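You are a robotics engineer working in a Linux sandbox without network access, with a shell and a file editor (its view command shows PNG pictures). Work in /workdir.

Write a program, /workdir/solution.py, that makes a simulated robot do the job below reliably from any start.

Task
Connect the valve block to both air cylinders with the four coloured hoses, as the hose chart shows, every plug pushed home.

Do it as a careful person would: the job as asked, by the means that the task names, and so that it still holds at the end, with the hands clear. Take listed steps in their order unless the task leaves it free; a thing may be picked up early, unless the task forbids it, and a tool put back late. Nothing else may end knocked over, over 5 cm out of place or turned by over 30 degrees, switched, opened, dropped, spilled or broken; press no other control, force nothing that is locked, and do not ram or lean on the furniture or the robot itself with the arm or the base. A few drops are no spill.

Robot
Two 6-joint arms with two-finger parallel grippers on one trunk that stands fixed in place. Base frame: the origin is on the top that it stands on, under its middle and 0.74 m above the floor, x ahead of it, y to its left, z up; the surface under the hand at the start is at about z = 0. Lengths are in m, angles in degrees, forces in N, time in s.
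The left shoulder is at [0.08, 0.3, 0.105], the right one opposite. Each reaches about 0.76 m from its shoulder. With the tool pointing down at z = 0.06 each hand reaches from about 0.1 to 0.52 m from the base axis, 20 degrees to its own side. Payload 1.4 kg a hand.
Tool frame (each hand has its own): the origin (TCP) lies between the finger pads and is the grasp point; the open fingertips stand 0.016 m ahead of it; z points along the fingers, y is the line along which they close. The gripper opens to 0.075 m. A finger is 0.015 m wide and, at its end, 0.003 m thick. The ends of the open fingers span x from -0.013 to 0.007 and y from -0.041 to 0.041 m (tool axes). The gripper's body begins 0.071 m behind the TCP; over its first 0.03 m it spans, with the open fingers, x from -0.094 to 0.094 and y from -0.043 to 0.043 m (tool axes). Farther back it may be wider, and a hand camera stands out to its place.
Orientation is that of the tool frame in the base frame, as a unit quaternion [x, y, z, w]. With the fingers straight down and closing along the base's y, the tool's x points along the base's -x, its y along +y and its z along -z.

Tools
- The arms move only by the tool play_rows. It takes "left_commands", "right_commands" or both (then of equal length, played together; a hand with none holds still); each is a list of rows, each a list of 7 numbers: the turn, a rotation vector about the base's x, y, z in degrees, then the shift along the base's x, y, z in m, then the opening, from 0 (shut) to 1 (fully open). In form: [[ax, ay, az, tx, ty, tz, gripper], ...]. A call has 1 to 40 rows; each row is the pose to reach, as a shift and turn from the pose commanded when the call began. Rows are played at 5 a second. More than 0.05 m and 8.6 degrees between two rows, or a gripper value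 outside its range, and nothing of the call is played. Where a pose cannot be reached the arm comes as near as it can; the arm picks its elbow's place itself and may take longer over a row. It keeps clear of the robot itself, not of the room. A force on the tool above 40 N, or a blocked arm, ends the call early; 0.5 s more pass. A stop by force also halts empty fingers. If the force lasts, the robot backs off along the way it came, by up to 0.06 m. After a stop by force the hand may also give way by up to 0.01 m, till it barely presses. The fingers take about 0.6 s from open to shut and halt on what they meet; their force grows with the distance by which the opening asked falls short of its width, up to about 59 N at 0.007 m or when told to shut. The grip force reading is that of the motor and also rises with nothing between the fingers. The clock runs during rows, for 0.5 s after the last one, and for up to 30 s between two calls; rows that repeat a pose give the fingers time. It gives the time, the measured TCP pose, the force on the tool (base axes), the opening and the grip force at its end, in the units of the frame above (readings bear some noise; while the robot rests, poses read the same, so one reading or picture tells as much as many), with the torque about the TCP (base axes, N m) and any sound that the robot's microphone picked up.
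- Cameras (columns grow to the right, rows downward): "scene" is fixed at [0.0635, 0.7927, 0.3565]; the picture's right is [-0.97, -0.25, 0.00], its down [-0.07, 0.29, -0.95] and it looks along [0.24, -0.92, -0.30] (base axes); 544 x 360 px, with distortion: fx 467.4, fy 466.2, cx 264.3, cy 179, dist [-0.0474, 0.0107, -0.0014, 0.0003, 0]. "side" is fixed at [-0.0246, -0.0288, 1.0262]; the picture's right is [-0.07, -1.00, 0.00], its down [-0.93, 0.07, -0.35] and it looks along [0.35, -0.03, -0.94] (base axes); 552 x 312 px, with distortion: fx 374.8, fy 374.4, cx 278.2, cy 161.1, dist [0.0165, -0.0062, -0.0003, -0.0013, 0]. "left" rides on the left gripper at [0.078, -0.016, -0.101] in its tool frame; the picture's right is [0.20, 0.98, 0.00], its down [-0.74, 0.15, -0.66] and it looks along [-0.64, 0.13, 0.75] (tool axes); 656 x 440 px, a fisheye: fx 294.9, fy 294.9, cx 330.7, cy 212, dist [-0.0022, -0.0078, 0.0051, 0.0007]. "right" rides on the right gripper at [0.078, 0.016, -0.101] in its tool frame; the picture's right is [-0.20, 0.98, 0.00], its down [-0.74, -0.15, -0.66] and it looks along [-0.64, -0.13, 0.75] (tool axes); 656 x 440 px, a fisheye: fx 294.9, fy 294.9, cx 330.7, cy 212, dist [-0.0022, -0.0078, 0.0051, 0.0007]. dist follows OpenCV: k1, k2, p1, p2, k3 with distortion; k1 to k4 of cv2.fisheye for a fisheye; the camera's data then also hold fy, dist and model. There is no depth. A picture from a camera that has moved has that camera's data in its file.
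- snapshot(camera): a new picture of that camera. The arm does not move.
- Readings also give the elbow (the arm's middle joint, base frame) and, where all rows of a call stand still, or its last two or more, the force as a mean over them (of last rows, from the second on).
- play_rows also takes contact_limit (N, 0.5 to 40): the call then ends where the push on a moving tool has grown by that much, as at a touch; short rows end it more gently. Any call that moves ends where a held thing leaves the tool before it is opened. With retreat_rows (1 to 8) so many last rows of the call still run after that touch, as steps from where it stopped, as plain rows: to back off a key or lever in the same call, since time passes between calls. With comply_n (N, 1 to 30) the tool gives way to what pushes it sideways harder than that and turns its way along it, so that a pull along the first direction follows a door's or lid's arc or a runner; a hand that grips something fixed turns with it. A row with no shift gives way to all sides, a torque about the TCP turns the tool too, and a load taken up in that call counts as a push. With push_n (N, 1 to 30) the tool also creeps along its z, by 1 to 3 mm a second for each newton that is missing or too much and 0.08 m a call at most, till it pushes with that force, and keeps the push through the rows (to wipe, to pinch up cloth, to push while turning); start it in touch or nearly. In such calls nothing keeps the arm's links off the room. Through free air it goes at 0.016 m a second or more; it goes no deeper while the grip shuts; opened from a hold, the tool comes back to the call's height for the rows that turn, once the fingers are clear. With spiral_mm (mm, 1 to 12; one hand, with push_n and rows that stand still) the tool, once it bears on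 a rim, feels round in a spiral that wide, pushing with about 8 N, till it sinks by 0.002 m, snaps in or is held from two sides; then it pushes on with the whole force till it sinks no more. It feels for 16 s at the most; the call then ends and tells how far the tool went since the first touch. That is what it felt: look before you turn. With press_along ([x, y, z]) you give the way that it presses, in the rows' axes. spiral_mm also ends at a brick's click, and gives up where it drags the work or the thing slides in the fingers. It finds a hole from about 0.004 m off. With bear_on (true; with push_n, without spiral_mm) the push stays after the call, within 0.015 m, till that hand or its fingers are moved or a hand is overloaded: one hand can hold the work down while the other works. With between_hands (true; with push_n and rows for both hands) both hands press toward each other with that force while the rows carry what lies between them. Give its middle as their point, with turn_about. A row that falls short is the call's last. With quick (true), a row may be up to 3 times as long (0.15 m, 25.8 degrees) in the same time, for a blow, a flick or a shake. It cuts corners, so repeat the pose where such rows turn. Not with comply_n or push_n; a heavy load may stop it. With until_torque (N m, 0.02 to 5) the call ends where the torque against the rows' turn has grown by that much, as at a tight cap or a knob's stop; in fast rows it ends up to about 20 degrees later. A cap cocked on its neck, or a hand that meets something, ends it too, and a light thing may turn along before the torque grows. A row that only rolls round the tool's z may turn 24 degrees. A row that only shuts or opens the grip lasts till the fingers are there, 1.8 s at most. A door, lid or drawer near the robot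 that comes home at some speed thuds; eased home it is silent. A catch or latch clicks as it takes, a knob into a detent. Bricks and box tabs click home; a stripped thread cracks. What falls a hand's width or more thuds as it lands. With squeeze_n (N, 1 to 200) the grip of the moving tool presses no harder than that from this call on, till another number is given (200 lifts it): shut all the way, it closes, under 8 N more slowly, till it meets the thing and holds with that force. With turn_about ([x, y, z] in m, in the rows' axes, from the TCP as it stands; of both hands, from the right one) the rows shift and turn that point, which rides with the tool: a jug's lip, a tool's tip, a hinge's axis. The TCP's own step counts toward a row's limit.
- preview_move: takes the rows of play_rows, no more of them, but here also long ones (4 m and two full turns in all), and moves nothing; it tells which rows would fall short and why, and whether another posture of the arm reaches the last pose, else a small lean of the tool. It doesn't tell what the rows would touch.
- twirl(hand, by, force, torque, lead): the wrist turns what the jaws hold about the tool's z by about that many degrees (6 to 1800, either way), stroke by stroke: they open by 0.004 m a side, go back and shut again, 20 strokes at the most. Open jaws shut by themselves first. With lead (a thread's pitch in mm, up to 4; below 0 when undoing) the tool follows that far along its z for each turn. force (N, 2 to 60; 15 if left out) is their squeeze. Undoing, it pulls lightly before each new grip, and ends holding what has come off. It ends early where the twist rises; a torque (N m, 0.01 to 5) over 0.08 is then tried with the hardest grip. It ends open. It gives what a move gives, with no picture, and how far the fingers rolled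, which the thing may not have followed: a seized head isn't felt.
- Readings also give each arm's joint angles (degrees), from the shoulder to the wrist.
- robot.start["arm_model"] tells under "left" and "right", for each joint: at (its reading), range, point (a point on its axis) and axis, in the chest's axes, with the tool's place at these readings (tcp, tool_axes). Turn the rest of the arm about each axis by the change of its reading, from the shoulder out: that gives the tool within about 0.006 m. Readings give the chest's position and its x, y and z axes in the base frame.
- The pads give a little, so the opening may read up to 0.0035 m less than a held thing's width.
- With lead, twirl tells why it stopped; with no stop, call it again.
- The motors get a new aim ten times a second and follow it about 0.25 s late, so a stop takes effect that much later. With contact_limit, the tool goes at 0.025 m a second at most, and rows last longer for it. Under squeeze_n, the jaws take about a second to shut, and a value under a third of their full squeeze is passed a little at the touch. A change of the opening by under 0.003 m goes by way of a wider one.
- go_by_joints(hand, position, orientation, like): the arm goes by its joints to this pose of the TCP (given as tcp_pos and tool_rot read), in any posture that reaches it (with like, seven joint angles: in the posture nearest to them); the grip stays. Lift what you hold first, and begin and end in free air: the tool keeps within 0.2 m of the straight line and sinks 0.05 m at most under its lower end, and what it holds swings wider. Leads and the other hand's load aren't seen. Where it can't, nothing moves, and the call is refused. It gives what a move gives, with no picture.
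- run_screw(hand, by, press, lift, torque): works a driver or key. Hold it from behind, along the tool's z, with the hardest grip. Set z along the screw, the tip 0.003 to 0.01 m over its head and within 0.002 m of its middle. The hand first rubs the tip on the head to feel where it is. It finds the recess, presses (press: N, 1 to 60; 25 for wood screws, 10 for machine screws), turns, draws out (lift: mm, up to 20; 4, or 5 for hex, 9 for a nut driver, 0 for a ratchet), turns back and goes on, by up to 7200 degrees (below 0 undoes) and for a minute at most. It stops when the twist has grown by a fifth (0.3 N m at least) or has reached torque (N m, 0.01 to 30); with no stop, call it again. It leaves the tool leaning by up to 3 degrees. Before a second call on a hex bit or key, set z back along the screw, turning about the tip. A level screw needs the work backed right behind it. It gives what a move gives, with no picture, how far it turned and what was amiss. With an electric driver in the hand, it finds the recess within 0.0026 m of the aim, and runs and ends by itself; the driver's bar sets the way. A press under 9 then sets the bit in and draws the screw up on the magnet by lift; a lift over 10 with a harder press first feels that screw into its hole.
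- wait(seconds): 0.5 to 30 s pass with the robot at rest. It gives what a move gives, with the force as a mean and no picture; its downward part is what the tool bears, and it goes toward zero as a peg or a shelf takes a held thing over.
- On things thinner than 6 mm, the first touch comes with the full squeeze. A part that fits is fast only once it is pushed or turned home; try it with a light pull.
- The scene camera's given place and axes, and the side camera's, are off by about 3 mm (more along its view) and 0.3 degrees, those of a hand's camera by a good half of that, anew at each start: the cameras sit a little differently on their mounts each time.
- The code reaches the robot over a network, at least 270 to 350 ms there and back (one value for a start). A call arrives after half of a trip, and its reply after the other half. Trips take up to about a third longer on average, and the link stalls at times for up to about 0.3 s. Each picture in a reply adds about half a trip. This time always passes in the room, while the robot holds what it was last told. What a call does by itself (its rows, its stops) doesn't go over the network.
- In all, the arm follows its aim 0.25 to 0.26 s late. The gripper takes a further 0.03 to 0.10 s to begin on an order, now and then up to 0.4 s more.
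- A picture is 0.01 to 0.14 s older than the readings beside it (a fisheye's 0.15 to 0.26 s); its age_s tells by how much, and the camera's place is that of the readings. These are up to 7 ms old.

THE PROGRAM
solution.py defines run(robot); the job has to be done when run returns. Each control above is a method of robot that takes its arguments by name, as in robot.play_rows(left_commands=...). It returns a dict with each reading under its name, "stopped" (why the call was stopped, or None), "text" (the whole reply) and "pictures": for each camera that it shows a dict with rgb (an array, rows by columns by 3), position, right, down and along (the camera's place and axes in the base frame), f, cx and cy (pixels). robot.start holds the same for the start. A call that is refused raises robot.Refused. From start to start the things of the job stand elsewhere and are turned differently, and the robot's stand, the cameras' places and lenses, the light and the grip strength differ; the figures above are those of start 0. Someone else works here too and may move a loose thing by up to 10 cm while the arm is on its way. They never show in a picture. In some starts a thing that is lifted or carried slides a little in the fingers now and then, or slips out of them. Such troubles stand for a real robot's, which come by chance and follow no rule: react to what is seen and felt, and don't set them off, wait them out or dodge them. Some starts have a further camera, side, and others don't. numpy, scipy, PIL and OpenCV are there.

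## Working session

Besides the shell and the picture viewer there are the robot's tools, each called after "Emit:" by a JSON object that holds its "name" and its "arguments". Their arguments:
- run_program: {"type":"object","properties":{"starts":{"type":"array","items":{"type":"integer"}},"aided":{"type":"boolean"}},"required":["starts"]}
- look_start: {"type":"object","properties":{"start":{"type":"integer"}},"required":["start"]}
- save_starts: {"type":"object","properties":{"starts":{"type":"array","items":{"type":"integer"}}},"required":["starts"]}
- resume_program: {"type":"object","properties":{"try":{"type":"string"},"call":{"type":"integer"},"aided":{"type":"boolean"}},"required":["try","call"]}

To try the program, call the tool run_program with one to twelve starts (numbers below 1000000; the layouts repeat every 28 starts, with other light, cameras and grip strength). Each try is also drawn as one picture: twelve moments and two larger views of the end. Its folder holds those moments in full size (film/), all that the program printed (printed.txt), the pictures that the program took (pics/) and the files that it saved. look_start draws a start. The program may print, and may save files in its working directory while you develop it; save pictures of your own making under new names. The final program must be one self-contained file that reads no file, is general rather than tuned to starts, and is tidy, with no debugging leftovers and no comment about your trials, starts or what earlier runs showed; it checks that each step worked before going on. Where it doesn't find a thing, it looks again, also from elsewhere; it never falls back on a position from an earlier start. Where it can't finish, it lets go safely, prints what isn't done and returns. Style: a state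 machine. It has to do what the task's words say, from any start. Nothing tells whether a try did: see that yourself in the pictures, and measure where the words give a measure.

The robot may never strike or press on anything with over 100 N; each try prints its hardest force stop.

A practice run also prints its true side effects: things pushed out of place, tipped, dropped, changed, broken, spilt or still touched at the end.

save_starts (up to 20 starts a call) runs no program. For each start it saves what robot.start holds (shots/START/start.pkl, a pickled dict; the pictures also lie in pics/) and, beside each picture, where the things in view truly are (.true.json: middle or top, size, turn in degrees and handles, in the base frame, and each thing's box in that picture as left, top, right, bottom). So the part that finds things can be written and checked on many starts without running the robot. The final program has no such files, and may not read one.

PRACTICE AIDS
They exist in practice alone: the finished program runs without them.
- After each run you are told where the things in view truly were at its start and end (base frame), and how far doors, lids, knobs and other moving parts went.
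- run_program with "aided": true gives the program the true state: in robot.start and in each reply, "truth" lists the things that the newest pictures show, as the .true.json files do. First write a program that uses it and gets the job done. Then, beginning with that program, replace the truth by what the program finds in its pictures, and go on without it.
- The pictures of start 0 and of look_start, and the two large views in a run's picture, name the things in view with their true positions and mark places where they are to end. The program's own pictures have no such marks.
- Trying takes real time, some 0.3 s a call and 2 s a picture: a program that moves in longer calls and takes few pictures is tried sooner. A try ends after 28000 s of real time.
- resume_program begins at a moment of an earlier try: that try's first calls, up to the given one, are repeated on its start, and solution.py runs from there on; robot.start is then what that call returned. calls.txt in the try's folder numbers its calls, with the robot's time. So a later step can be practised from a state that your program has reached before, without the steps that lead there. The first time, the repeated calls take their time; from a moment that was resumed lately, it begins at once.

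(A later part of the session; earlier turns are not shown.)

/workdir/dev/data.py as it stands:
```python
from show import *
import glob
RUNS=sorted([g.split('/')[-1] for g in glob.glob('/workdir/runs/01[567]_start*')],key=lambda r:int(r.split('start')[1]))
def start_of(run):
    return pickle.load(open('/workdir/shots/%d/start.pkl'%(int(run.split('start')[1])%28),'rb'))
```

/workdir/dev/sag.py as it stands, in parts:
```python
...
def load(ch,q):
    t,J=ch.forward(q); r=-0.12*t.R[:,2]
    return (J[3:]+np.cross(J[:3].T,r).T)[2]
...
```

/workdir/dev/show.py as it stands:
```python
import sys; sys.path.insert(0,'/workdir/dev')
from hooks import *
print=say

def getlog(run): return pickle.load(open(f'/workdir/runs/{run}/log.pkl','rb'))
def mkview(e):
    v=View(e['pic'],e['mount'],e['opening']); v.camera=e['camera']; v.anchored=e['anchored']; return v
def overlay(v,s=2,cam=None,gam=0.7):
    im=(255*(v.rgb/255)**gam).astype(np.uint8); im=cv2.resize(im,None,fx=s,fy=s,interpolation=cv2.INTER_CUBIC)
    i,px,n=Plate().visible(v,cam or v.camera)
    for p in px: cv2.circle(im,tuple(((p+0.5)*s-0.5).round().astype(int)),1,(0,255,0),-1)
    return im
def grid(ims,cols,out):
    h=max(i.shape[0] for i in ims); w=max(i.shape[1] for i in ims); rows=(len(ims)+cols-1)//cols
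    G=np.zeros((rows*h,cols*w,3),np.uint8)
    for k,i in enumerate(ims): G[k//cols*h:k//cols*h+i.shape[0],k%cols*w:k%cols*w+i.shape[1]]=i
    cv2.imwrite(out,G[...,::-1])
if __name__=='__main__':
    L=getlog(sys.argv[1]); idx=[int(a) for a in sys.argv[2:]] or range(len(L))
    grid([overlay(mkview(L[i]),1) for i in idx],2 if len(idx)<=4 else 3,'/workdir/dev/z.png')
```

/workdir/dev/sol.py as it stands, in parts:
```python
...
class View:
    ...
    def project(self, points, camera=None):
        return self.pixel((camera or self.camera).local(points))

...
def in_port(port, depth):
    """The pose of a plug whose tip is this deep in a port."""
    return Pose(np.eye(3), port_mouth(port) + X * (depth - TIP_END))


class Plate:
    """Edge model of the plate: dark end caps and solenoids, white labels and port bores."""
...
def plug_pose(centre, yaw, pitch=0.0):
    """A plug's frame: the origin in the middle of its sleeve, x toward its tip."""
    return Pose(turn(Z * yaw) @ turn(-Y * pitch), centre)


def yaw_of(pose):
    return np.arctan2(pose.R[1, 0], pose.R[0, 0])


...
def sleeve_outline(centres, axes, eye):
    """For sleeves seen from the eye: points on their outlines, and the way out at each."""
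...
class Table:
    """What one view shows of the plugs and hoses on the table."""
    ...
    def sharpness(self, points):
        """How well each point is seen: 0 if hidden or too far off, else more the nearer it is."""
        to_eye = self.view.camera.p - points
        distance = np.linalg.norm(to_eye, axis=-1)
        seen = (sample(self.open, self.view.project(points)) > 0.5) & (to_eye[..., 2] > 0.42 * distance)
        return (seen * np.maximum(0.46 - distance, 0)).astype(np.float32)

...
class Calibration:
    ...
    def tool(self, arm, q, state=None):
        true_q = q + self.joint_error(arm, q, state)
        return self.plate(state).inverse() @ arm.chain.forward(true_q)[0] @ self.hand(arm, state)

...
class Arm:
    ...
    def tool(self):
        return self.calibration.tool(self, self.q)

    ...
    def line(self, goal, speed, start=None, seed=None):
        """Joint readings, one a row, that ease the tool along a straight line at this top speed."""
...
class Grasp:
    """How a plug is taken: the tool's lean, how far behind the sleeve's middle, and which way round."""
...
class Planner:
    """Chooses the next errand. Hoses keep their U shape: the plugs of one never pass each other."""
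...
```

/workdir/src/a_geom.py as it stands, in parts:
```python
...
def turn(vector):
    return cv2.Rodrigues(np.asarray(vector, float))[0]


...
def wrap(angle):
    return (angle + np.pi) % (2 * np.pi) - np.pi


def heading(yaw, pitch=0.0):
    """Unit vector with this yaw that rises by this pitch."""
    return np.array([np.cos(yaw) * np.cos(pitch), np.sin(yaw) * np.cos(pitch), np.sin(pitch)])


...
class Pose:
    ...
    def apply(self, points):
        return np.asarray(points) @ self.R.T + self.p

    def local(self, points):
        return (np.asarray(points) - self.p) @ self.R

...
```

```bash
cd /workdir && python3 dev/lg.py 026_start4 5:13 026_start10 | cut -c1-420;  python3 dev/lg.py 026_start10 0:5 | cut -c1-420; python3 dev/lg.py 026_start10 13:26 | cut -c1-300
```

```text
== 026_start4
left blu(-111,6,-15|0.95) 20/4/0 -> 2 c163 L54; port 2 0.98 12.0; first fit 0.79 [2.6,0.1,12.6] 3.8; push 14 16.3 False; push 18 17.5 False; ## 202 460.5 stopped in row 4 (left hand): the arm was blocked; the coanded; slipped 13.5; EXC push_home Lost
left blu(-67,142,-2|0.92) 26/4/0 -> A c206 L65; port A 0.99 11.8; first fit 0.81 [5.8,0.0,15.6] 2.9; ## 243 534.2 stopped in row 8 (left hand): the arm was blocked; the coanded; slipped 13.3; EXC push_home Lost
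left red(-155,-116,30|0.95) 20/4/0 -> B c247 L76
left red(-151,-134,-87|0.99) 20/4/0 -> 1 c281 L86
left yel(-123,145,17|0.96) 10/-8/0 -> ([-210,-60],0) c310 L94; held back [59.8,60.8,10.4]; EXC lay_down Lost; ## 327 716.6 None ['left hand out of reach,approached as far as the arm can; EXC plan OutOfReach; ## 328 717.6 None ['left hand out of reach,approached as far as the arm can; EXC plan OutOfReach; ## 329 718.6 None ['left hand out of reach,approached as far as the arm can; EXC plan OutOfReach; ## 330 719.6 Non
== 026_start10
left blu(-47,184,17|0.99) 26/4/0 -> A c164 L51; first fit 0.81 [5.8,-0.1,7.6] -1.3; port A 0.97 11.0; first fit 0.64 [-1.3,0.1,10.5] 2.9; push 14 16.2 False; ## 203 449.6 stopped in row 4 (left hand): the arm was blocked; the coanded; slipped 13.7; EXC push_home Lost; port A 0.96 12.4
left yel(-150,144,21|0.89) 20/4/0 -> ([-210,-70],0) c207 L62
left yel(-214,155,46|0.96) 20/4/0 -> 3 c229 L69; down [-2.2,-1.2,0.4]; tip [1.2,-1.7,-0.1]; tip [10.0,0.4,-1.5]
left yel(-196,-98,-77|1.00) 20/4/0 -> D c263 L80; down [-1.2,-3.9,1.3]; first fit 0.79 [6.2,0.2,10.0] 0.7; bad hold True
left yel(-159,-186,-50|1.00) 20/4/0 -> D c288 L87; tip [3.2,-1.2,-1.3]; tip [11.7,1.2,-3.0]
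left red(-109,-232,31|0.83) 10/-8/0 -> ([-140,-30],0) c319 L96; NOANCHOR 97 32 0.8; hover ([-110.3,-231.0,14.0] 35.89 1.00) 2 [-1.6,1.0,0.0]; NOANCHOR 98 0 0.0; down [-0.1,1.3,-3.6]; NOANCHOR 99 0 0.0
left red(-109,-234,-29|0.93) 20/4/0 -> ([-210,-80],0) c339 L102
left red(-151,-29,-14|0.96) 20/4/0 -> B c359 L108; tip [1.0,1.9,0.9]; tip [9.9,-0.0,-1.3]; port B 0.97 11.8; first fit 0.85 [1.4,0.1,13.3] 3.1; push 14 17.3 False; ## 400 876.3 stopped in row 4 (left hand): the arm was blocked; the coanded; slipped 13.4; EXC push_home Lost
== 026_start10
start; NOANCHOR 2 98 0.6; NOANCHOR 7 90 0.6
left bla(-141,-31,-16|0.83) 20/4/0 -> C c39 L15
left bla(-113,47,54|0.82) 20/4/0 -> 4 c70 L25; bad hold True
left bla(-144,-44,56|0.73) 20/4/0 -> 4 c93 L32; push 14 18.5 False; push 18 19.5 False; ## 119 292.9 stopped in row 4 (left hand): the arm was blocked (hand on som; slipped 13.2; EXC push_home Lost; port 4 0.90 11.8; first fit 0.85 [-0.6,0.3,11.4] 2.8
left blu(-47,103,0|1.00) 20/4/0 -> 2 c137 L43; hover ([-47.0,103.3,7.5] -1.01 0.94) 2 [-3.6,0.6,0.0]
== 026_start10
left red(-190,-73,-90|0.92) 20/4/0 -> 1 c408 L122; bad hold True; ## 434 961.0 stopped in row 20 (left hand): the held thing left the tool; t; EXC plan OutOfReach; ## 435 963.9 None ['left hand out of reach,approached as far as the arm can; EXC plan OutOfReach; ## 436 964.9 None ['left hand out of r
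```

```bash
cd /workdir && grep -v "look" runs/026_start4/dbg.txt | tail -32 | head -10 | cut -c1-700; echo; grep -A14 "c.*408\|call 408" runs/026_start10/dbg.txt | cut -c1-600; python3 dev/lg.py 026_start39 | cut -c1-330
```

```text
  EXC lay_down Lost
   ## 327 716.6 None ['left hand out of reach, approached as far as the arm can: row 12 (row 12: joint 4 at its end (1 is at the shoulder); short by 0.004 m and 1.0 degrees)']
  EXC plan OutOfReach
   ## 328 717.6 None ['left hand out of reach, approached as far as the arm can: row 1 (row 1: joint 4 at its end (1 is at the shoulder); short by 0.041 m and 8.0 degrees)']
  EXC plan OutOfReach
   ## 329 718.6 None ['left hand out of reach, approached as far as the arm can: row 1 (row 1: joint 4 at its end (1 is at the shoulder); short by 0.04 m and 8.0 degrees)']
  EXC plan OutOfReach
   ## 330 719.6 None ['left hand out of reach, approached as far as the arm can: row 1 (row 1: joint 4 at its end (1 is at the shoulder); short by 0.039 m and 8.0 degrees)']
  EXC plan OutOfReach
   ## 331 720.6 None ['left hand out of reach, approached as far as the arm can: row 1 (row 1: joint 4 at its end (1 is at the shoulder); short by 0.04 m and 8.0 degrees)']

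DO left red(-190,-73,-90|0.92) 20/4/0 -> 1 call 408 look 122 t 896 cpu 0.2
    look 122 l 118 0.94 [ 0.2  0.1 -0. ] [-0.1  0.3  0.1]
    look 123 l 126 0.93 [ 0.1 -0.  -0. ] [0.2 0.3 0.1]
   hover ([-190.6, -80.9, 7.5] -93.01 0.95) 2 [1.0, -0.1, 0.0]
    look 124 l 91 0.85 [0.  0.2 0. ] [-0.6  0.1 -0.5]
   down [-0.4, -0.5, 1.0]
   grip 13.7mm
    look 125 l 92 0.88 [ 0.   0.1 -0. ] [-0.1 -0.  -0.2]
   colour 0.95
   first fit 1.00 [4.4, 0.4, 10.1] 2.0mm
    look 126 l 226 0.91 [ 0.  -0.1 -0.1] [-0.2  0.1  0.9]
   held 0.97 [-0.5, -0.1, -0.0, 0.0, 0.1, 0.2]
   bad hold True
    look 127 l 179 0.92 [ 0.1 -0.7  0. ] [1.4 0.3 0.1]
    look 128 l 110 0.93 [0.3 0.  0. ] [ 0.2  0.4 -0.5]
== 026_start39
start
left blu(-118,92,-1|0.97) 20/4/0 -> A c18 L5; held 0.74 [-3.9,-0.6,-0.5,0.2,-0.7,-0.4]
left yel(-73,194,-15|0.98) 20/4/0 -> ([-160,0],0) c52 L15
left yel(-97,173,17|0.96) 20/4/0 -> ([-130,130],0) c72 L21
left bla(-40,45,-2|0.76) 20/4/0 -> ([-180,50],0) c92 L27
left blu(-241,13,-105|1.00) 20/4/0 -> 2 c114 L33; EXC hover OutOfReach
left blu(-242,10,-106|1.00) 20/10/0 -> 2 c123 L37; EXC hover OutOfReach
left blu(-242,10,-106|1.00) 20/10/0 -> 2 c132 L41; EXC hover OutOfReach
left red(-61,-81,5|0.97) 20/4/0 -> B c137 L43
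right bla(-80,-24,8|0.81) 20/4/0 -> C c176 L55
left blu(-198,13,-105|0.93) 20/4/0 -> 2 c209 L65; hover ([-199.4,11.2,14.6] -103.94 1.00) 2 [0.8,-3.4,0.0]; down [-0.8,2.1,-2.1]; held 0.50 [0.3,0.0,0.0,0.0,0.1,-0.1]; held 0.54 [6.7,1.0,0.9,-0.2,1.0,0.6]; tip [-8.3,-3.4,-0.1]; tip [-8.3,-3.0,0.1]; tip [-8.4,-2.5,0.3]; tip [-8.4,-2.1,0.4]; tip [-0.7,-0.0,2.2]; tip [0.2,-0.0,2.1]
right bla(-174,71,59|0.62) 20/4/0 -> 4 c328 L97; EXC hover OutOfReach
right yel(-146,-21,11|0.87) 20/4/0 -> 3 c336 L100; down [0.5,1.1,2.3]; tip [1.8,-1.2,0.3]; tip [9.5,-0.6,-2.0]; push 14 16.5 False; push 18 18.4 False; ## 364 870.9 stopped in row 4 (right hand): the arm was blocked (hand on so; slipped 13.4; EXC push_home Lost; port 3 0.98 9.2; first fit 0.75 [3.4,-0.3,11.3] -3.3; pull 7.5
right bla(-144,67,76|0.58) 20/4/0 -> 4 c386 L114; hover ([-141.7,79.2,7.5] 71.32 0.35) 2 [-6.4,-25.7,0.0]; down [-0.7,0.9,4.9]; grip 4.4; EXC grasp Lost
left bla(-149,56,-107|0.60) 15/4/0 -> 4 c402 L119; EXC hover OutOfReach
right bla(-149,55,73|0.90) 20/4/0 -> 4 c408 L121; EXC hover OutOfReach
right bla(-149,55,73|0.90) 26/4/0 -> 4 c414 L123; EXC hover OutOfReach
right bla(-149,55,73|0.90) 20/10/0 -> 4 c419 L125; hover ([-148.8,58.3,7.5] -103.69 0.38) 2 [3.1,7.1,0.0]; EXC hover OutOfReach
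right bla(-149,55,73|0.90) 32/4/0 -> 4 c424 L127; EXC hover OutOfReach
right yel(-124,110,38|1.00) 20/4/0 -> ([-140,-230],0) c429 L129
right yel(-142,-233,-28|0.98) 20/4/0 -> D c450 L135; push 14 15.8 False; push 18 17.2 False; ## 477 1129.8 stopped in row 4 (right hand): the arm was blocked (hand on s; slipped 13.6; EXC push_home Lost; port D 0.96 12.4; first fit 0.74 [1.7,-0.0,10.2] 4.8
right bla(-149,54,81|0.59) 10/-8/0 -> ([-180,-50],0) c494 L146; down [0.3,-0.9,2.8]
right bla(-173,-61,39|0.67) 20/4/0 -> 4 c514 L152; down [-1.3,-0.1,2.6]
```

View /workdir/runs/026_start10/film.png

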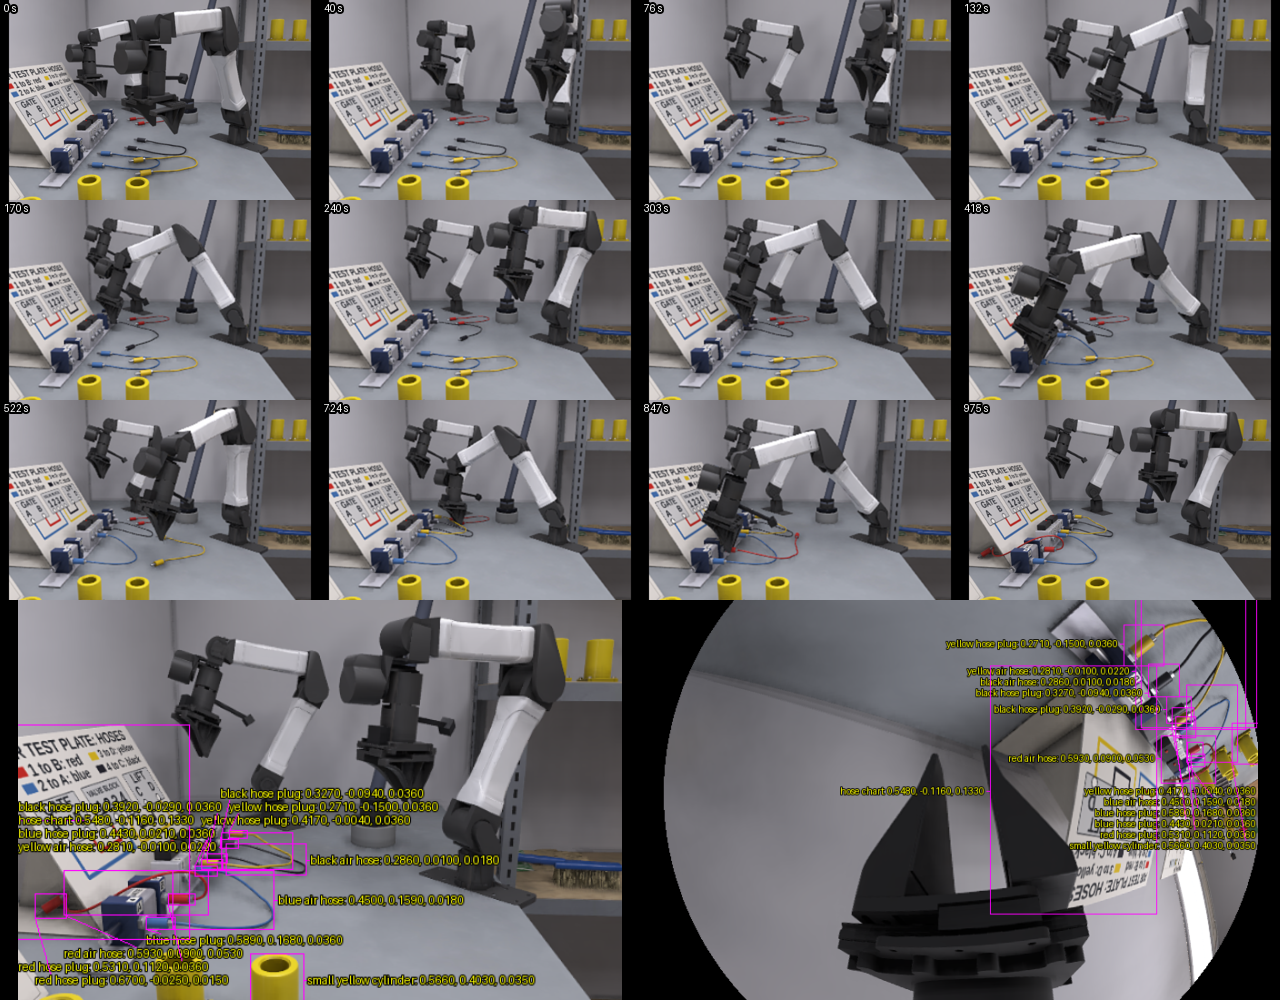

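```bash
cd /workdir/dev && cat > v.py <<'E'
# python3 v.py run:idx,idx ...  -> z.png (upright, cropped)
from data import *
ims=[]
for a in sys.argv[1:]:
    run,idx=a.split(':'); L=getlog(run)
    for k in map(int,idx.split(',')):
        e=L[k]; im=np.ascontiguousarray((255*(e['pic']['rgb'][:330,40:-40][::-1,::-1]/255)**0.8).astype(np.uint8))
        cv2.putText(im,'%s L%d %s c%d'%(run[4:],k%len(L),e['tag'],e['call']),(100,16),0,0.5,(0,200,0),2); ims.append(im)
grid(ims,2 if len(ims)<5 else 3,'z.png')
E
python3 v.py 026_start4:94,96,-1 026_start10:123,125,126,127,128,-1; grep -A30 "call 408" ../runs/026_start10/dbg.txt | tail -16 | head -8 | cut -c1-500;  grep -A14 "call 310" ../runs/026_start4/dbg.txt | cut -c1-200; grep -B1 "call 310" ../runs/026_start4/dbg.txt | head -1
```

```text
   ## 434 961.0 stopped in row 20 (left hand): the held thing left the tool; the commanded pose is now the measured one ['heard: thud', 'stopped in row 20 (left hand): the held thing left the tool; the commanded pose is now the measured one']
  EXC plan OutOfReach
   ## 435 963.9 None ['left hand out of reach, approached as far as the arm can: row 10 (row 10: joint 4 at its end (1 is at the shoulder); short by 0.005 m and 2.0 degrees)']
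  EXC plan OutOfReach
   ## 436 964.9 None ['left hand out of reach, approached as far as the arm can: row 1 (row 1: joint 4 at its end (1 is at the shoulder); short by 0.005 m and 1.0 degrees)']
  EXC plan OutOfReach
   ## 437 966.0 None ['left hand out of reach, approached as far as the arm can: row 1 (row 1: joint 4 at its end (1 is at the shoulder); short by 0.004 m and 0.0 degrees)']
  EXC plan OutOfReach
DO left yel(-123,145,17|0.96) 10/-8/0 -> ([-210.0, -60.0], 0) call 310 look 94 t 678 cpu 1.3
    look 94 l 159 0.96 [-0.  -0.2  0.1] [ 0.3 -0.   0.4]
    look 95 l 133 0.94 [ 0.  -0.2  0. ] [0.2 0.1 0.6]
   hover ([-124.7, 143.4, 7.5] 16.84 0.83) 2 [0.1, -1.9, 0.0]
    look 96 l 81 0.91 [ 0.1 -0.1  0.1] [ 0.4  0.3 -0.3]
   down [-1.0, -1.0, -0.8]
   grip 13.3mm
    look 97 l 71 0.92 [ 0.  -0.   0.1] [0.2 0.1 0.1]
   held back [59.8, 60.8, 10.4]
  EXC lay_down Lost
   ## 327 716.6 None ['left hand out of reach, approached as far as the arm can: row 12 (row 12: joint 4 at its end (1 is at the shoulder); short by 0.004 m and 1.0 degrees)']
  EXC plan OutOfReach
   ## 328 717.6 None ['left hand out of reach, approached as far as the arm can: row 1 (row 1: joint 4 at its end (1 is at the shoulder); short by 0.041 m and 8.0 degrees)']
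  EXC plan OutOfReach
   ## 329 718.6 None ['left hand out of reach, approached as far as the arm can: row 1 (row 1: joint 4 at its end (1 is at the shoulder); short by 0.04 m and 8.0 degrees)']
PLUGS C42AB1 yel(-194,224,18|0.92) yel(-123,145,17|0.96)
```

View /workdir/dev/z.png

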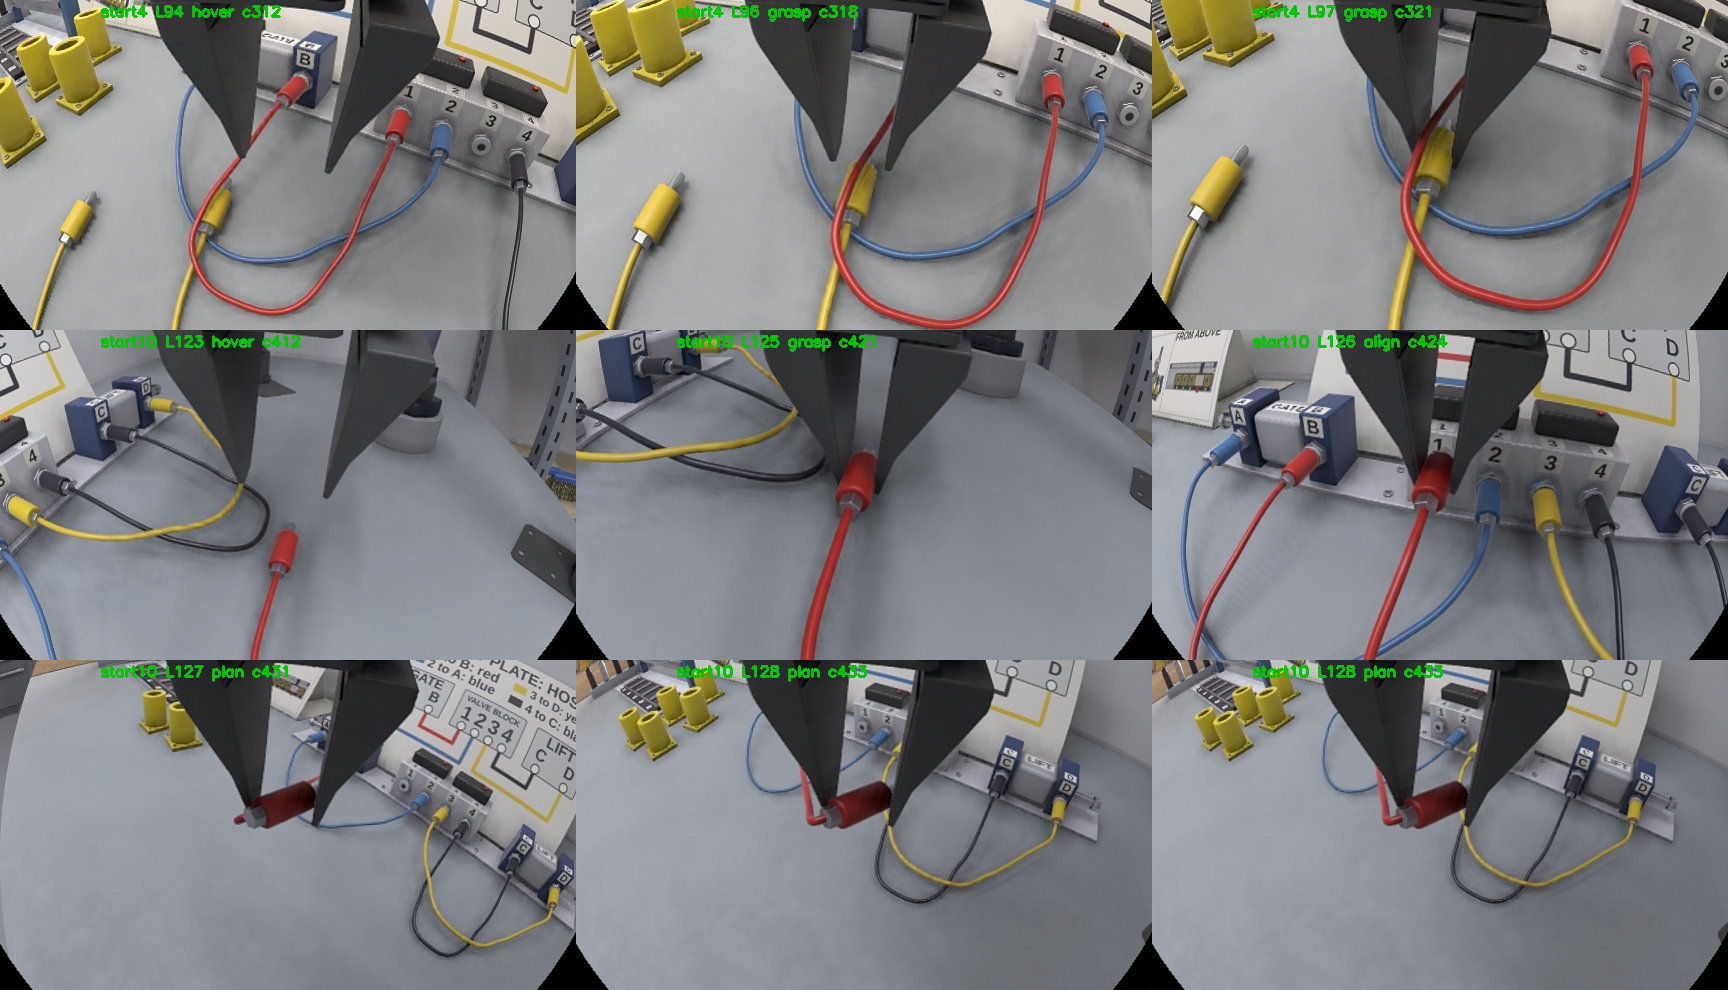

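```bash
cd /workdir/dev && python3 v.py 026_start39:68,69,71,75,115,122; grep -A70 "call 209" ../runs/026_start39/dbg.txt | grep -v look | cut -c1-110 | tr '\n' ';' | tr -s ' ' | cut -c1-1800; cat > k1.py <<'E'
from data import *
plate=Plate()
def gap(tool,taken=()):
    p=tool.apply(np.vstack([Planner.HAND])); d=np.maximum(plate.low-p[:,None],p[:,None]-plate.high).max(2); k=np.unravel_index(d.argmin(),d.shape)
    return round(d.min()*1000,1),k[1],mm(tool.local(p[k[0]])).round().tolist()
for port in '1D':
  for lean in (15,20,26,32):
    say(port,lean,[gap(Grasp(lean,b).tool(in_port(port,HOME_DEPTH))) for b in (0.002,0.004,0.007)])
E
python3 k1.py
```

```text
 hover ([-199.4, 11.2, 14.6] -103.94 1.00) 2 [0.8, -3.4, 0.0]; down [-0.8, 2.1, -2.1]; grip 13.3mm; colour 0.86; first fit 0.61 [2.6, -0.7, 8.0] -0.2mm; held 0.50 [0.3, 0.0, 0.0, 0.0, 0.1, -0.1]; held 0.54 [6.7, 1.0, 0.9, -0.2, 1.0, 0.6]; LOOK 71 l 223 0.84 [-0.1 0.2 -0.4] [-2.9 -1.2 -0.5]; tip [-8.3, -3.4, -0.1]; LOOK 72 l 231 0.86 [-0.3 0.4 -0.6] [-2.9 -0.7 -0.5]; tip [-8.3, -3.0, 0.1]; LOOK 73 l 231 0.86 [-0.2 0.3 -0.5] [-3.1 -1.1 -0.4]; tip [-8.4, -2.5, 0.3]; LOOK 74 l 230 0.85 [-0.3 0.3 -0.5] [-2.9 -1. -0.4]; tip [-8.4, -2.1, 0.4]; LOOK 75 l 224 0.82 [-0.3 0.3 -0.6] [-2.9 -0.7 -0.4]; tip [-0.7, -0.0, 2.2]; LOOK 76 l 226 0.82 [-0.2 0.3 -0.5] [-2.9 -1. -0.1]; tip [0.2, -0.0, 2.1]; LOOK 77 l 222 0.81 [-0.2 0.4 -0.5] [-2.9 -1.1 0. ]; tip [0.4, -0.0, 2.1]; LOOK 78 l 227 0.83 [-0.2 0.3 -0.5] [-3. -0.8 0. ]; tip [0.5, -0.1, 2.1]; LOOK 79 l 223 0.81 [-0.3 0.3 -0.5] [-2.9 -1.1 0. ]; tip [0.6, -0.0, 2.2]; held 0.62 [-7.3, -1.2, -1.0, -0.3, 2.3, 0.1]; LOOK 81 l 208 0.9 [-0.2 0.2 -0.4] [-2.6 -0.3 1.1]; tip [2.0, -0.4, 8.1]; held 0.58 [0.5, 0.0, 0.1, 0.1, -0.5, 0.1]; LOOK 83 l 205 0.9 [-0.4 0.2 -0.3] [-2.5 -1.1 1.4]; tip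 [2.0, -0.4, 7.5]; LOOK 84 l 216 0.9 [-0.5 0.2 -0.3] [-2.3 -1.4 1. ]; tip [2.2, -0.3, 7.2]; LOOK 85 l 221 0.91 [-0.4 0.2 -0.5] [-2.3 -1.1 1. ]; tip [2.4, -0.2, 6.7]; LOOK 86 l 223 0.91 [-0.4 0.1 -0.3] [-2.3 -1.1 0.8]; tip [2.7, -0.1, 5.8]; LOOK 87 l 228 0.91 [-0.4 0.2 -0.3] [-2.4 -1.2 1. ]; tip [2.9, -0.0, 5.7]; LOOK 88 l 228 0.91 [-0.4 0.2 -0.4] [-2.1 -1.2 1.1]; tip [3.1, 0.1, 5.0]; LOOK 89 l 234 0.92 [-0.5 0.2 -0.3] [-2.1 -0.9 1. ]; tip [3.4, 0.2, 4.9]; LOOK 90 l 234 0.91 [-0.4 0.2 -0.2] [-1.8 -1.2 1.4]; tip [3.5, 0.2, 4.8]; LOOK 91 l 231 0.9 [-0.4 0.2 -0.2] [-2. -0.9 1.3]; tip [3.7, 0.3, 4.8]; held 0.64 [-8.3, -1.3, -1.1, -0.2, 1.0, 0.3]; held back [15.0, -0.
1 15 [(np.float64(2.9), np.int64(12), [-27.0, -12.0, -11.0]), (np.float64(4.9), np.int64(12), [-27.0, -12.0, -11.0]), (np.float64(5.5), np.int64(12), [-30.0, -12.0, -16.0])]
1 20 [(np.float64(4.5), np.int64(12), [-27.0, -12.0, -11.0]), (np.float64(6.5), np.int64(12), [-27.0, -12.0, -11.0]), (np.float64(7.6), np.int64(12), [-30.0, -12.0, -16.0])]
1 26 [(np.float64(6.6), np.int64(12), [-27.0, -12.0, -11.0]), (np.float64(8.6), np.int64(12), [-27.0, -12.0, -11.0]), (np.float64(10.4), np.int64(12), [-30.0, -12.0, -16.0])]
1 32 [(np.float64(9.0), np.int64(12), [-27.0, -12.0, -11.0]), (np.float64(11.0), np.int64(12), [-27.0, -12.0, -11.0]), (np.float64(13.3), np.int64(12), [-32.0, -12.0, -17.0])]
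D 15 [(np.float64(2.5), np.int64(7), [-14.0, -12.0, 6.0]), (np.float64(3.7), np.int64(7), [-16.0, -12.0, 3.0]), (np.float64(5.5), np.int64(6), [-30.0, -12.0, -16.0])]
D 20 [(np.float64(2.5), np.int64(7), [-14.0, -12.0, 6.0]), (np.float64(3.9), np.int64(7), [-14.0, -12.0, 6.0]), (np.float64(5.7), np.int64(7), [-16.0, -12.0, 3.0])]
D 26 [(np.float64(2.5), np.int64(7), [-12.0, -12.0, 8.0]), (np.float64(3.9), np.int64(7), [-14.0, -12.0, 6.0]), (np.float64(6.9), np.int64(7), [-14.0, -12.0, 6.0])]
D 32 [(np.float64(2.5), np.int64(7), [-11.0, -12.0, 10.0]), (np.float64(4.0), np.int64(7), [-12.0, -12.0, 8.0]), (np.float64(7.0), np.int64(7), [-14.0, -12.0, 6.0])]
```

View /workdir/dev/z.png

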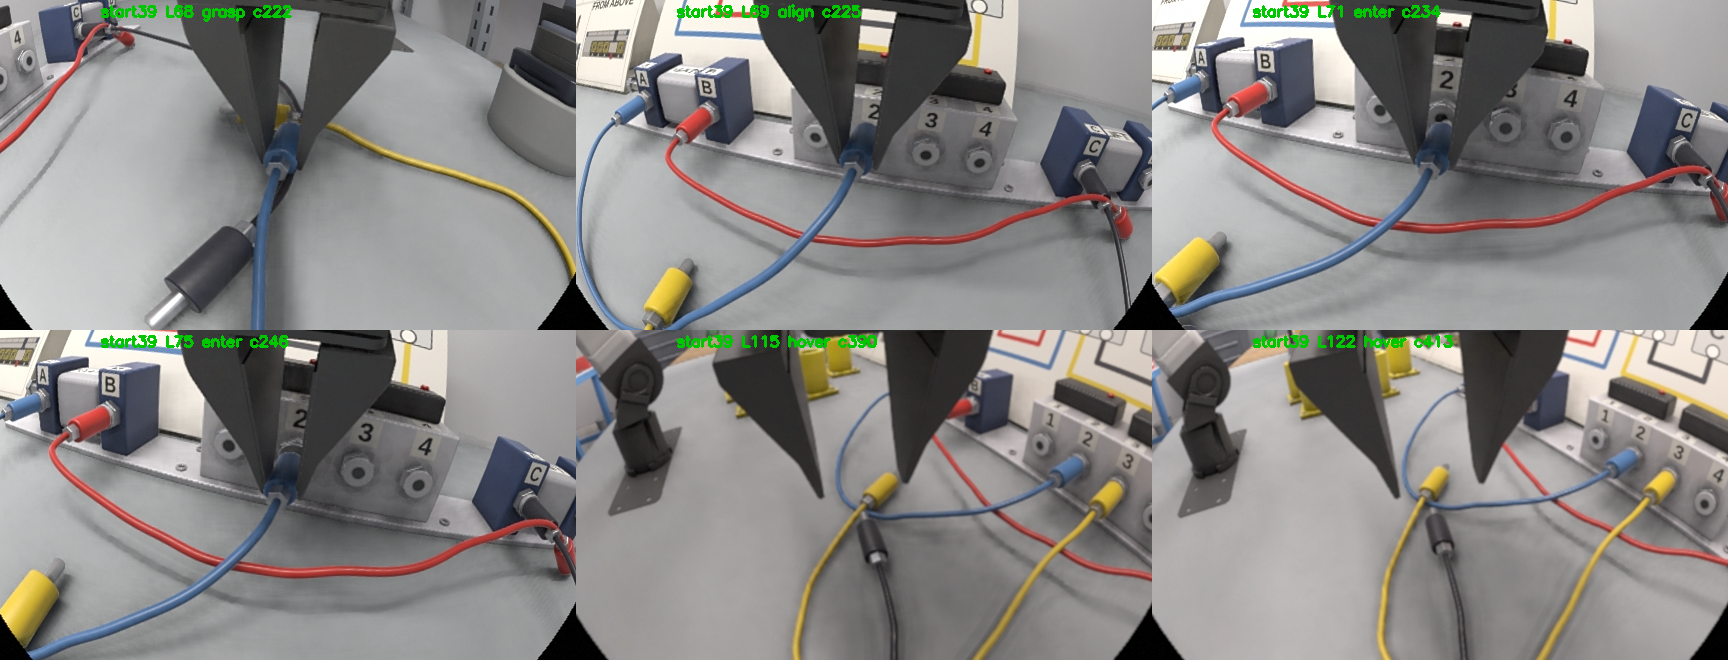

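```bash
cd /workdir/dev && cat > m1.py <<'E'
from data import *
run,colour=sys.argv[1:3]; L=getlog(run); ims=[]
for k in map(int,sys.argv[3:]):
    e=L[k]; v=mkview(e); T=Table(v,e['plugged'])
    say(k,e['tag'],e['anchored'],[pl(p) for p in T.plugs if p.colour==colour],[(mm(c).round().tolist(),round(np.degrees(wrap(np.radians(t['yaw']+90)))),t['tilt']) for t in e['truth'] if t['name'].startswith(colour) and 'plug' in t['name'] for c in [e['plate'].local(np.array(t['centre']))]])
    im=np.ascontiguousarray(v.rgb.astype(np.uint8)); m=np.ascontiguousarray(np.dstack([np.clip(T.maps[colour],0,1)*255]*3).astype(np.uint8))
    for p in T.plugs:
        if p.colour==colour:
            for q in v.project(sleeve_outline(p.place,p.pose.R[:,0],v.camera.p)[0]): cv2.circle(m,tuple(q.round().astype(int)),1,(255,0,0),-1)
    ims+=[cv2.resize(a[:200,180:480][::-1,::-1],None,fx=1.4,fy=1.4) for a in (im,m)]
grid(ims,4,'z.png')
E
python3 m1.py 026_start39 black 114 115 121 122 125 126
```

```text
114 hover True ['bla(-148,53,-95|0.42)', 'bla(-140,80,-144|0.36)'] [([-133.0, 72.0, 9.0], 77, 88), ([6.0, -139.0, 37.0], 0, 91)]
115 hover True ['bla(-148,54,-103|0.36)', 'bla(-141,79,71|0.35)'] [([-133.0, 72.0, 9.0], 77, 88), ([6.0, -139.0, 37.0], 0, 91)]
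121 hover True ['bla(-150,55,-99|0.62)', 'bla(-143,82,70|0.48)'] [([-135.0, 70.0, 9.0], 74, 84), ([6.0, -139.0, 37.0], 0, 91)]
122 hover True ['bla(-142,81,71|0.42)', 'bla(-150,54,-102|0.37)'] [([-135.0, 70.0, 9.0], 74, 84), ([6.0, -139.0, 37.0], 0, 91)]
125 hover True ['bla(-145,65,73|0.60)', 'bla(-140,83,75|0.36)'] [([-135.0, 70.0, 9.0], 74, 84), ([6.0, -139.0, 37.0], 0, 91)]
126 hover True ['bla(-141,82,72|0.44)', 'bla(-148,58,-103|0.38)'] [([-135.0, 70.0, 9.0], 74, 84), ([6.0, -139.0, 37.0], 0, 91)]
```

View /workdir/dev/z.png

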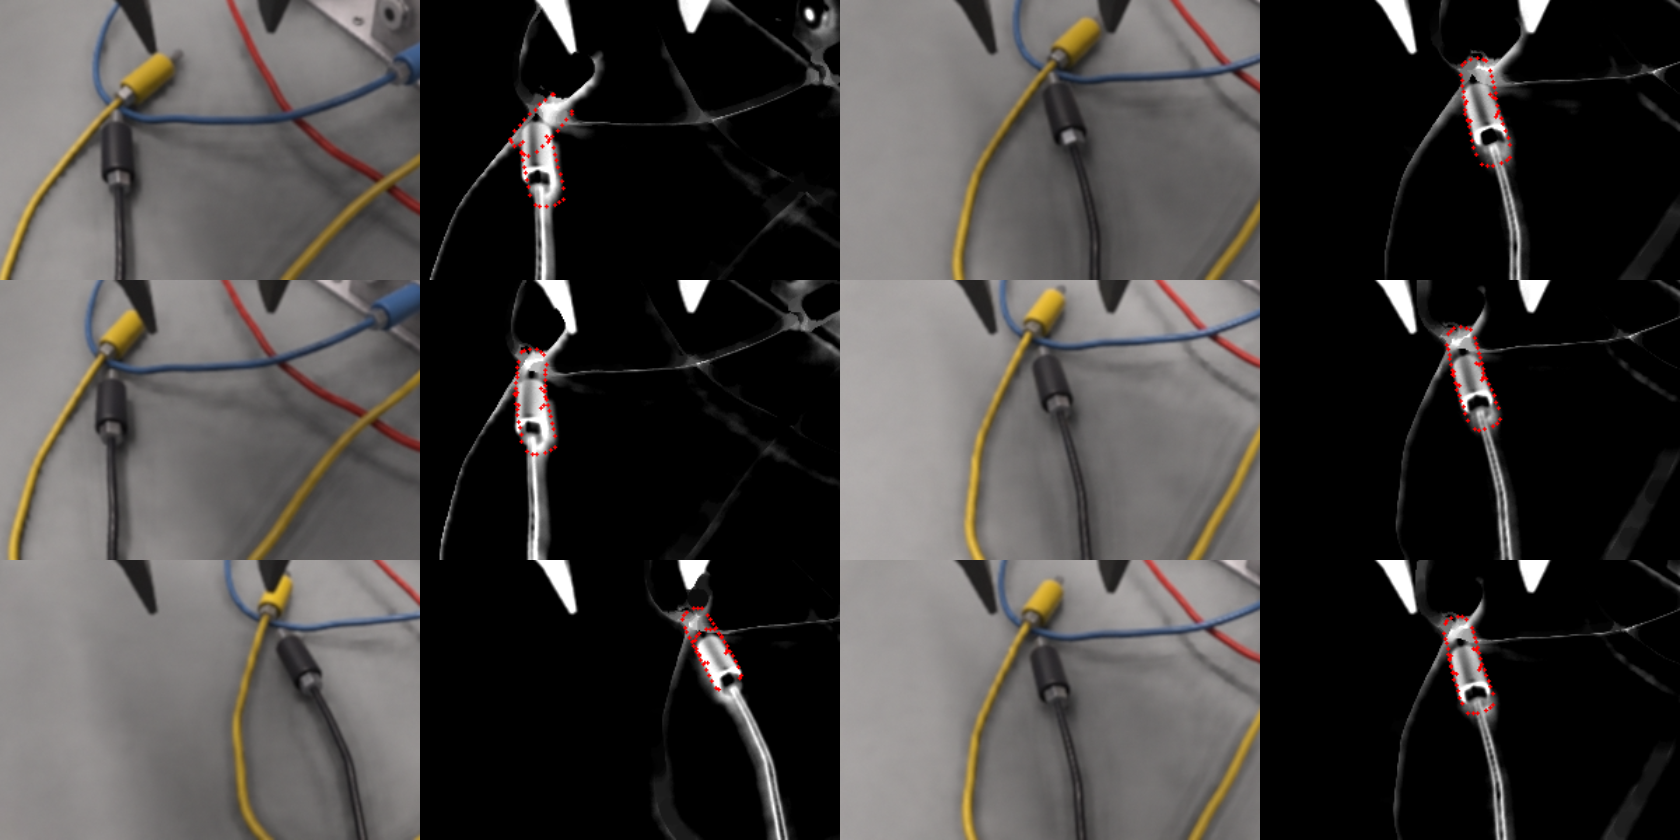

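```bash
cd /workdir/dev && cat > mkbench.py <<'E'
# collects hover/table views with the truth in the true plate frame
from data import *
def true_plate(L):
    e=L[-1]; P=e['plate']; A=[];B=[]
    for t in [t for x in L[-6:] for t in x['truth'] or []]:
        if 'plug' in t['name'] and abs(t['centre'][2]-0.036)<0.0015:
            c=P.local(np.array(t['centre'])); port=min(PORT_Y,key=lambda p:abs(PORT_Y[p]-c[1]))
            if abs(PORT_Y[port]-c[1])<0.017 and c[0]>-0.035 and port in e['plugged']: A.append([-0.008,PORT_Y[port]]); B.append(t['centre'][:2])
    A,B=np.array(A),np.array(B); a,b=A-A.mean(0),B-B.mean(0)
    yaw=np.arctan2((a[:,0]*b[:,1]-a[:,1]*b[:,0]).sum(),(a*b).sum()); R=turn(Z*yaw)
    return Pose(R,np.r_[B.mean(0),0]-R@np.r_[A.mean(0),0])
def truth_in(e,P):
    out=[]
    for t in e['truth'] or []:
        if 'plug' in t['name']:
            yaw=wrap(np.radians(t['yaw']+90)-yaw_of(P)); pitch=np.radians(90-t['tilt'])
            out.append((t['name'].split()[0],P.local(np.array(t['centre']))-0.006*heading(yaw,pitch),yaw,pitch))
    return out
if __name__=='__main__':
    B=[]
    for r in sys.argv[1:]:
        for run in sorted(glob.glob('/workdir/runs/%s_start*'%r)):
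            run=run.split('/')[-1]; L=getlog(run); P=true_plate(L)
            for k,e in enumerate(L):
                if e['tag'] in('hover','plan','check_port') and e['anchored'] and k%(1 if e['tag']=='hover' else 3)==0:
                    B.append(dict(e,run=run,k=k,plugs=truth_in(e,P),truth=None))
    pickle.dump(B,open('bench.pkl','wb')); say(len(B))
E
python3 mkbench.py 025 026; cat > bench.py <<'E'
from data import *
from multiprocessing import Pool
cv2.setNumThreads(1)
B=pickle.load(open('bench.pkl','rb'))
def one(i):
    e=B[i]; T=Table(mkview(e),e['plugged']); eye=T.view.camera.p; rows=[]; used=[]
    for colour,c,yaw,pitch in e['plugs']:
        flat=c+(c-eye)*(c[2]-SLEEVE_RADIUS)/(eye[2]-c[2])
        near=[p for p in T.plugs if p.colour==colour and np.linalg.norm(p.place-flat)<0.025]
        if near: used.append(max(near,key=lambda p:p.score))
        if c[2]>0.03 and c[0]>-0.03: continue
        pose=plug_pose(flat,yaw); sh=T.sharpness(pose.apply([[x,y,0] for x in(-0.025,0,0.022) for y in(-0.012,0.012)])).min()
        if sh<0.2: continue
        if not near: rows.append((i,colour,'miss',0,0,0,0)); continue
        p=used[-1]; d=pose.local(p.place)*1000; a=np.degrees(wrap(p.yaw-yaw))
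        rows.append((i,colour,'flip' if abs(a)>25 else 'off' if abs(d[0])>4.5 or abs(d[1])>3.5 else 'ok',p.score,d[0],d[1],a))
    for p in T.plugs:
        if p not in used and abs(p.place[1])<0.33 and p.place[0]>-0.3: rows.append((i,p.colour,'false',p.score,*(p.place[:2]*1000),0))
    return rows
if __name__=='__main__':
    t=time.time()
    with Pool(2) as pool: R=sum(pool.map(one,range(len(B)),8),[])
    pickle.dump(R,open('bench_out.pkl','wb'))
    for colour in COLOURS:
        r=[x for x in R if x[1]==colour]; ok=np.array([x[3:] for x in r if x[2]=='ok']); f=np.array([x[3] for x in r if x[2]=='false']+[0])
        say(colour,dict(Counter(x[2] for x in r)),'false>.5',(f>0.5).sum(),'false>.7',(f>0.7).sum(),'score q',np.percentile(ok[:,0],[3,20,50]).round(2),'err',ok[:,1:].mean(0).round(1),ok[:,1:].std(0).round(1))
    say(round(time.time()-t))
E
python3 bench.py
```

```text
495
red {'ok': 137, 'off': 3} false>.5 0 false>.7 0 score q [0.72 0.82 0.9 ] err [ 2.2 -0.1 -0.4] [1.6 1.  1.7]
yellow {'ok': 170, 'off': 9, 'flip': 2} false>.5 0 false>.7 0 score q [0.8  0.85 0.93] err [1.8 0.4 0. ] [1.7 1.2 1.6]
blue {'ok': 116, 'false': 1, 'off': 1} false>.5 1 false>.7 0 score q [0.69 0.81 0.95] err [ 1.7  0.5 -0.2] [1.7 0.6 1.7]
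black {'ok': 89, 'off': 10, 'false': 18, 'flip': 7, 'miss': 1} false>.5 3 false>.7 0 score q [0.51 0.66 0.74] err [ 1.2 -0.1  0.4] [1.8 0.6 2.4]
95
```

```bash
cd /workdir/dev && sed -i "s/abs(d\[0\])>4.5 or/abs(d[0]-1.8)>4 or/" bench.py && cat > bv.py <<'E'
from data import *
B=pickle.load(open('bench.pkl','rb')); R=pickle.load(open('bench_out.pkl','rb')); ims=[]; colours=sys.argv[1].split(','); kinds=sys.argv[2].split(',')
seen=set()
for i,colour,kind,score,a,b,c in R:
    e=B[i]
    if colour not in colours or kind not in kinds or (kind=='false' and score<0.45) or (e['run'],e['k']//4) in seen: continue
    seen.add((e['run'],e['k']//4))
    v=mkview(e); T=Table(v,e['plugged']); cand=[p for p in T.plugs if p.colour==colour]
    tr=[t for t in e['plugs'] if t[0]==colour]
    centre=np.array([a/1e3,b/1e3,0.0075]) if kind=='false' else min([p.place for p in cand if abs(p.score-score)<1e-6] or [t[1] for t in tr if t[1][2]<0.03],key=lambda p:np.linalg.norm(p-v.camera.p))
    u=v.project(centre); M=np.float32([[-2,0,2*u[0]+110],[0,-2,2*u[1]+110]])
    im=cv2.warpAffine(v.rgb.astype(np.uint8),M,(220,220)); m=cv2.warpAffine(np.dstack([np.clip(T.maps[colour],0,1)*255]*3).astype(np.uint8),M,(220,220))
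    f=lambda q:tuple((M[:,:2]@q+M[:,2]).round().astype(int))
    for p in cand:
        for q in v.project(sleeve_outline(p.place,p.pose.R[:,0],v.camera.p)[0]): cv2.circle(m,f(q),1,(255,0,0),-1)
        cv2.circle(m,f(v.project(p.pose.apply(X*0.025))),3,(255,0,0),-1)
    for t in tr: cv2.line(m,f(v.project(t[1])),f(v.project(t[1]+0.025*heading(t[2],t[3]))),(0,255,0),1)
    cv2.putText(im,'%d %s %.2f'%(i,kind,score),(3,14),0,0.5,(0,120,0),2); ims+=[im,m]
grid(ims[:48],8,'z.png')
E
python3 bv.py black off,flip,miss,false
```

```text
(no output)
```

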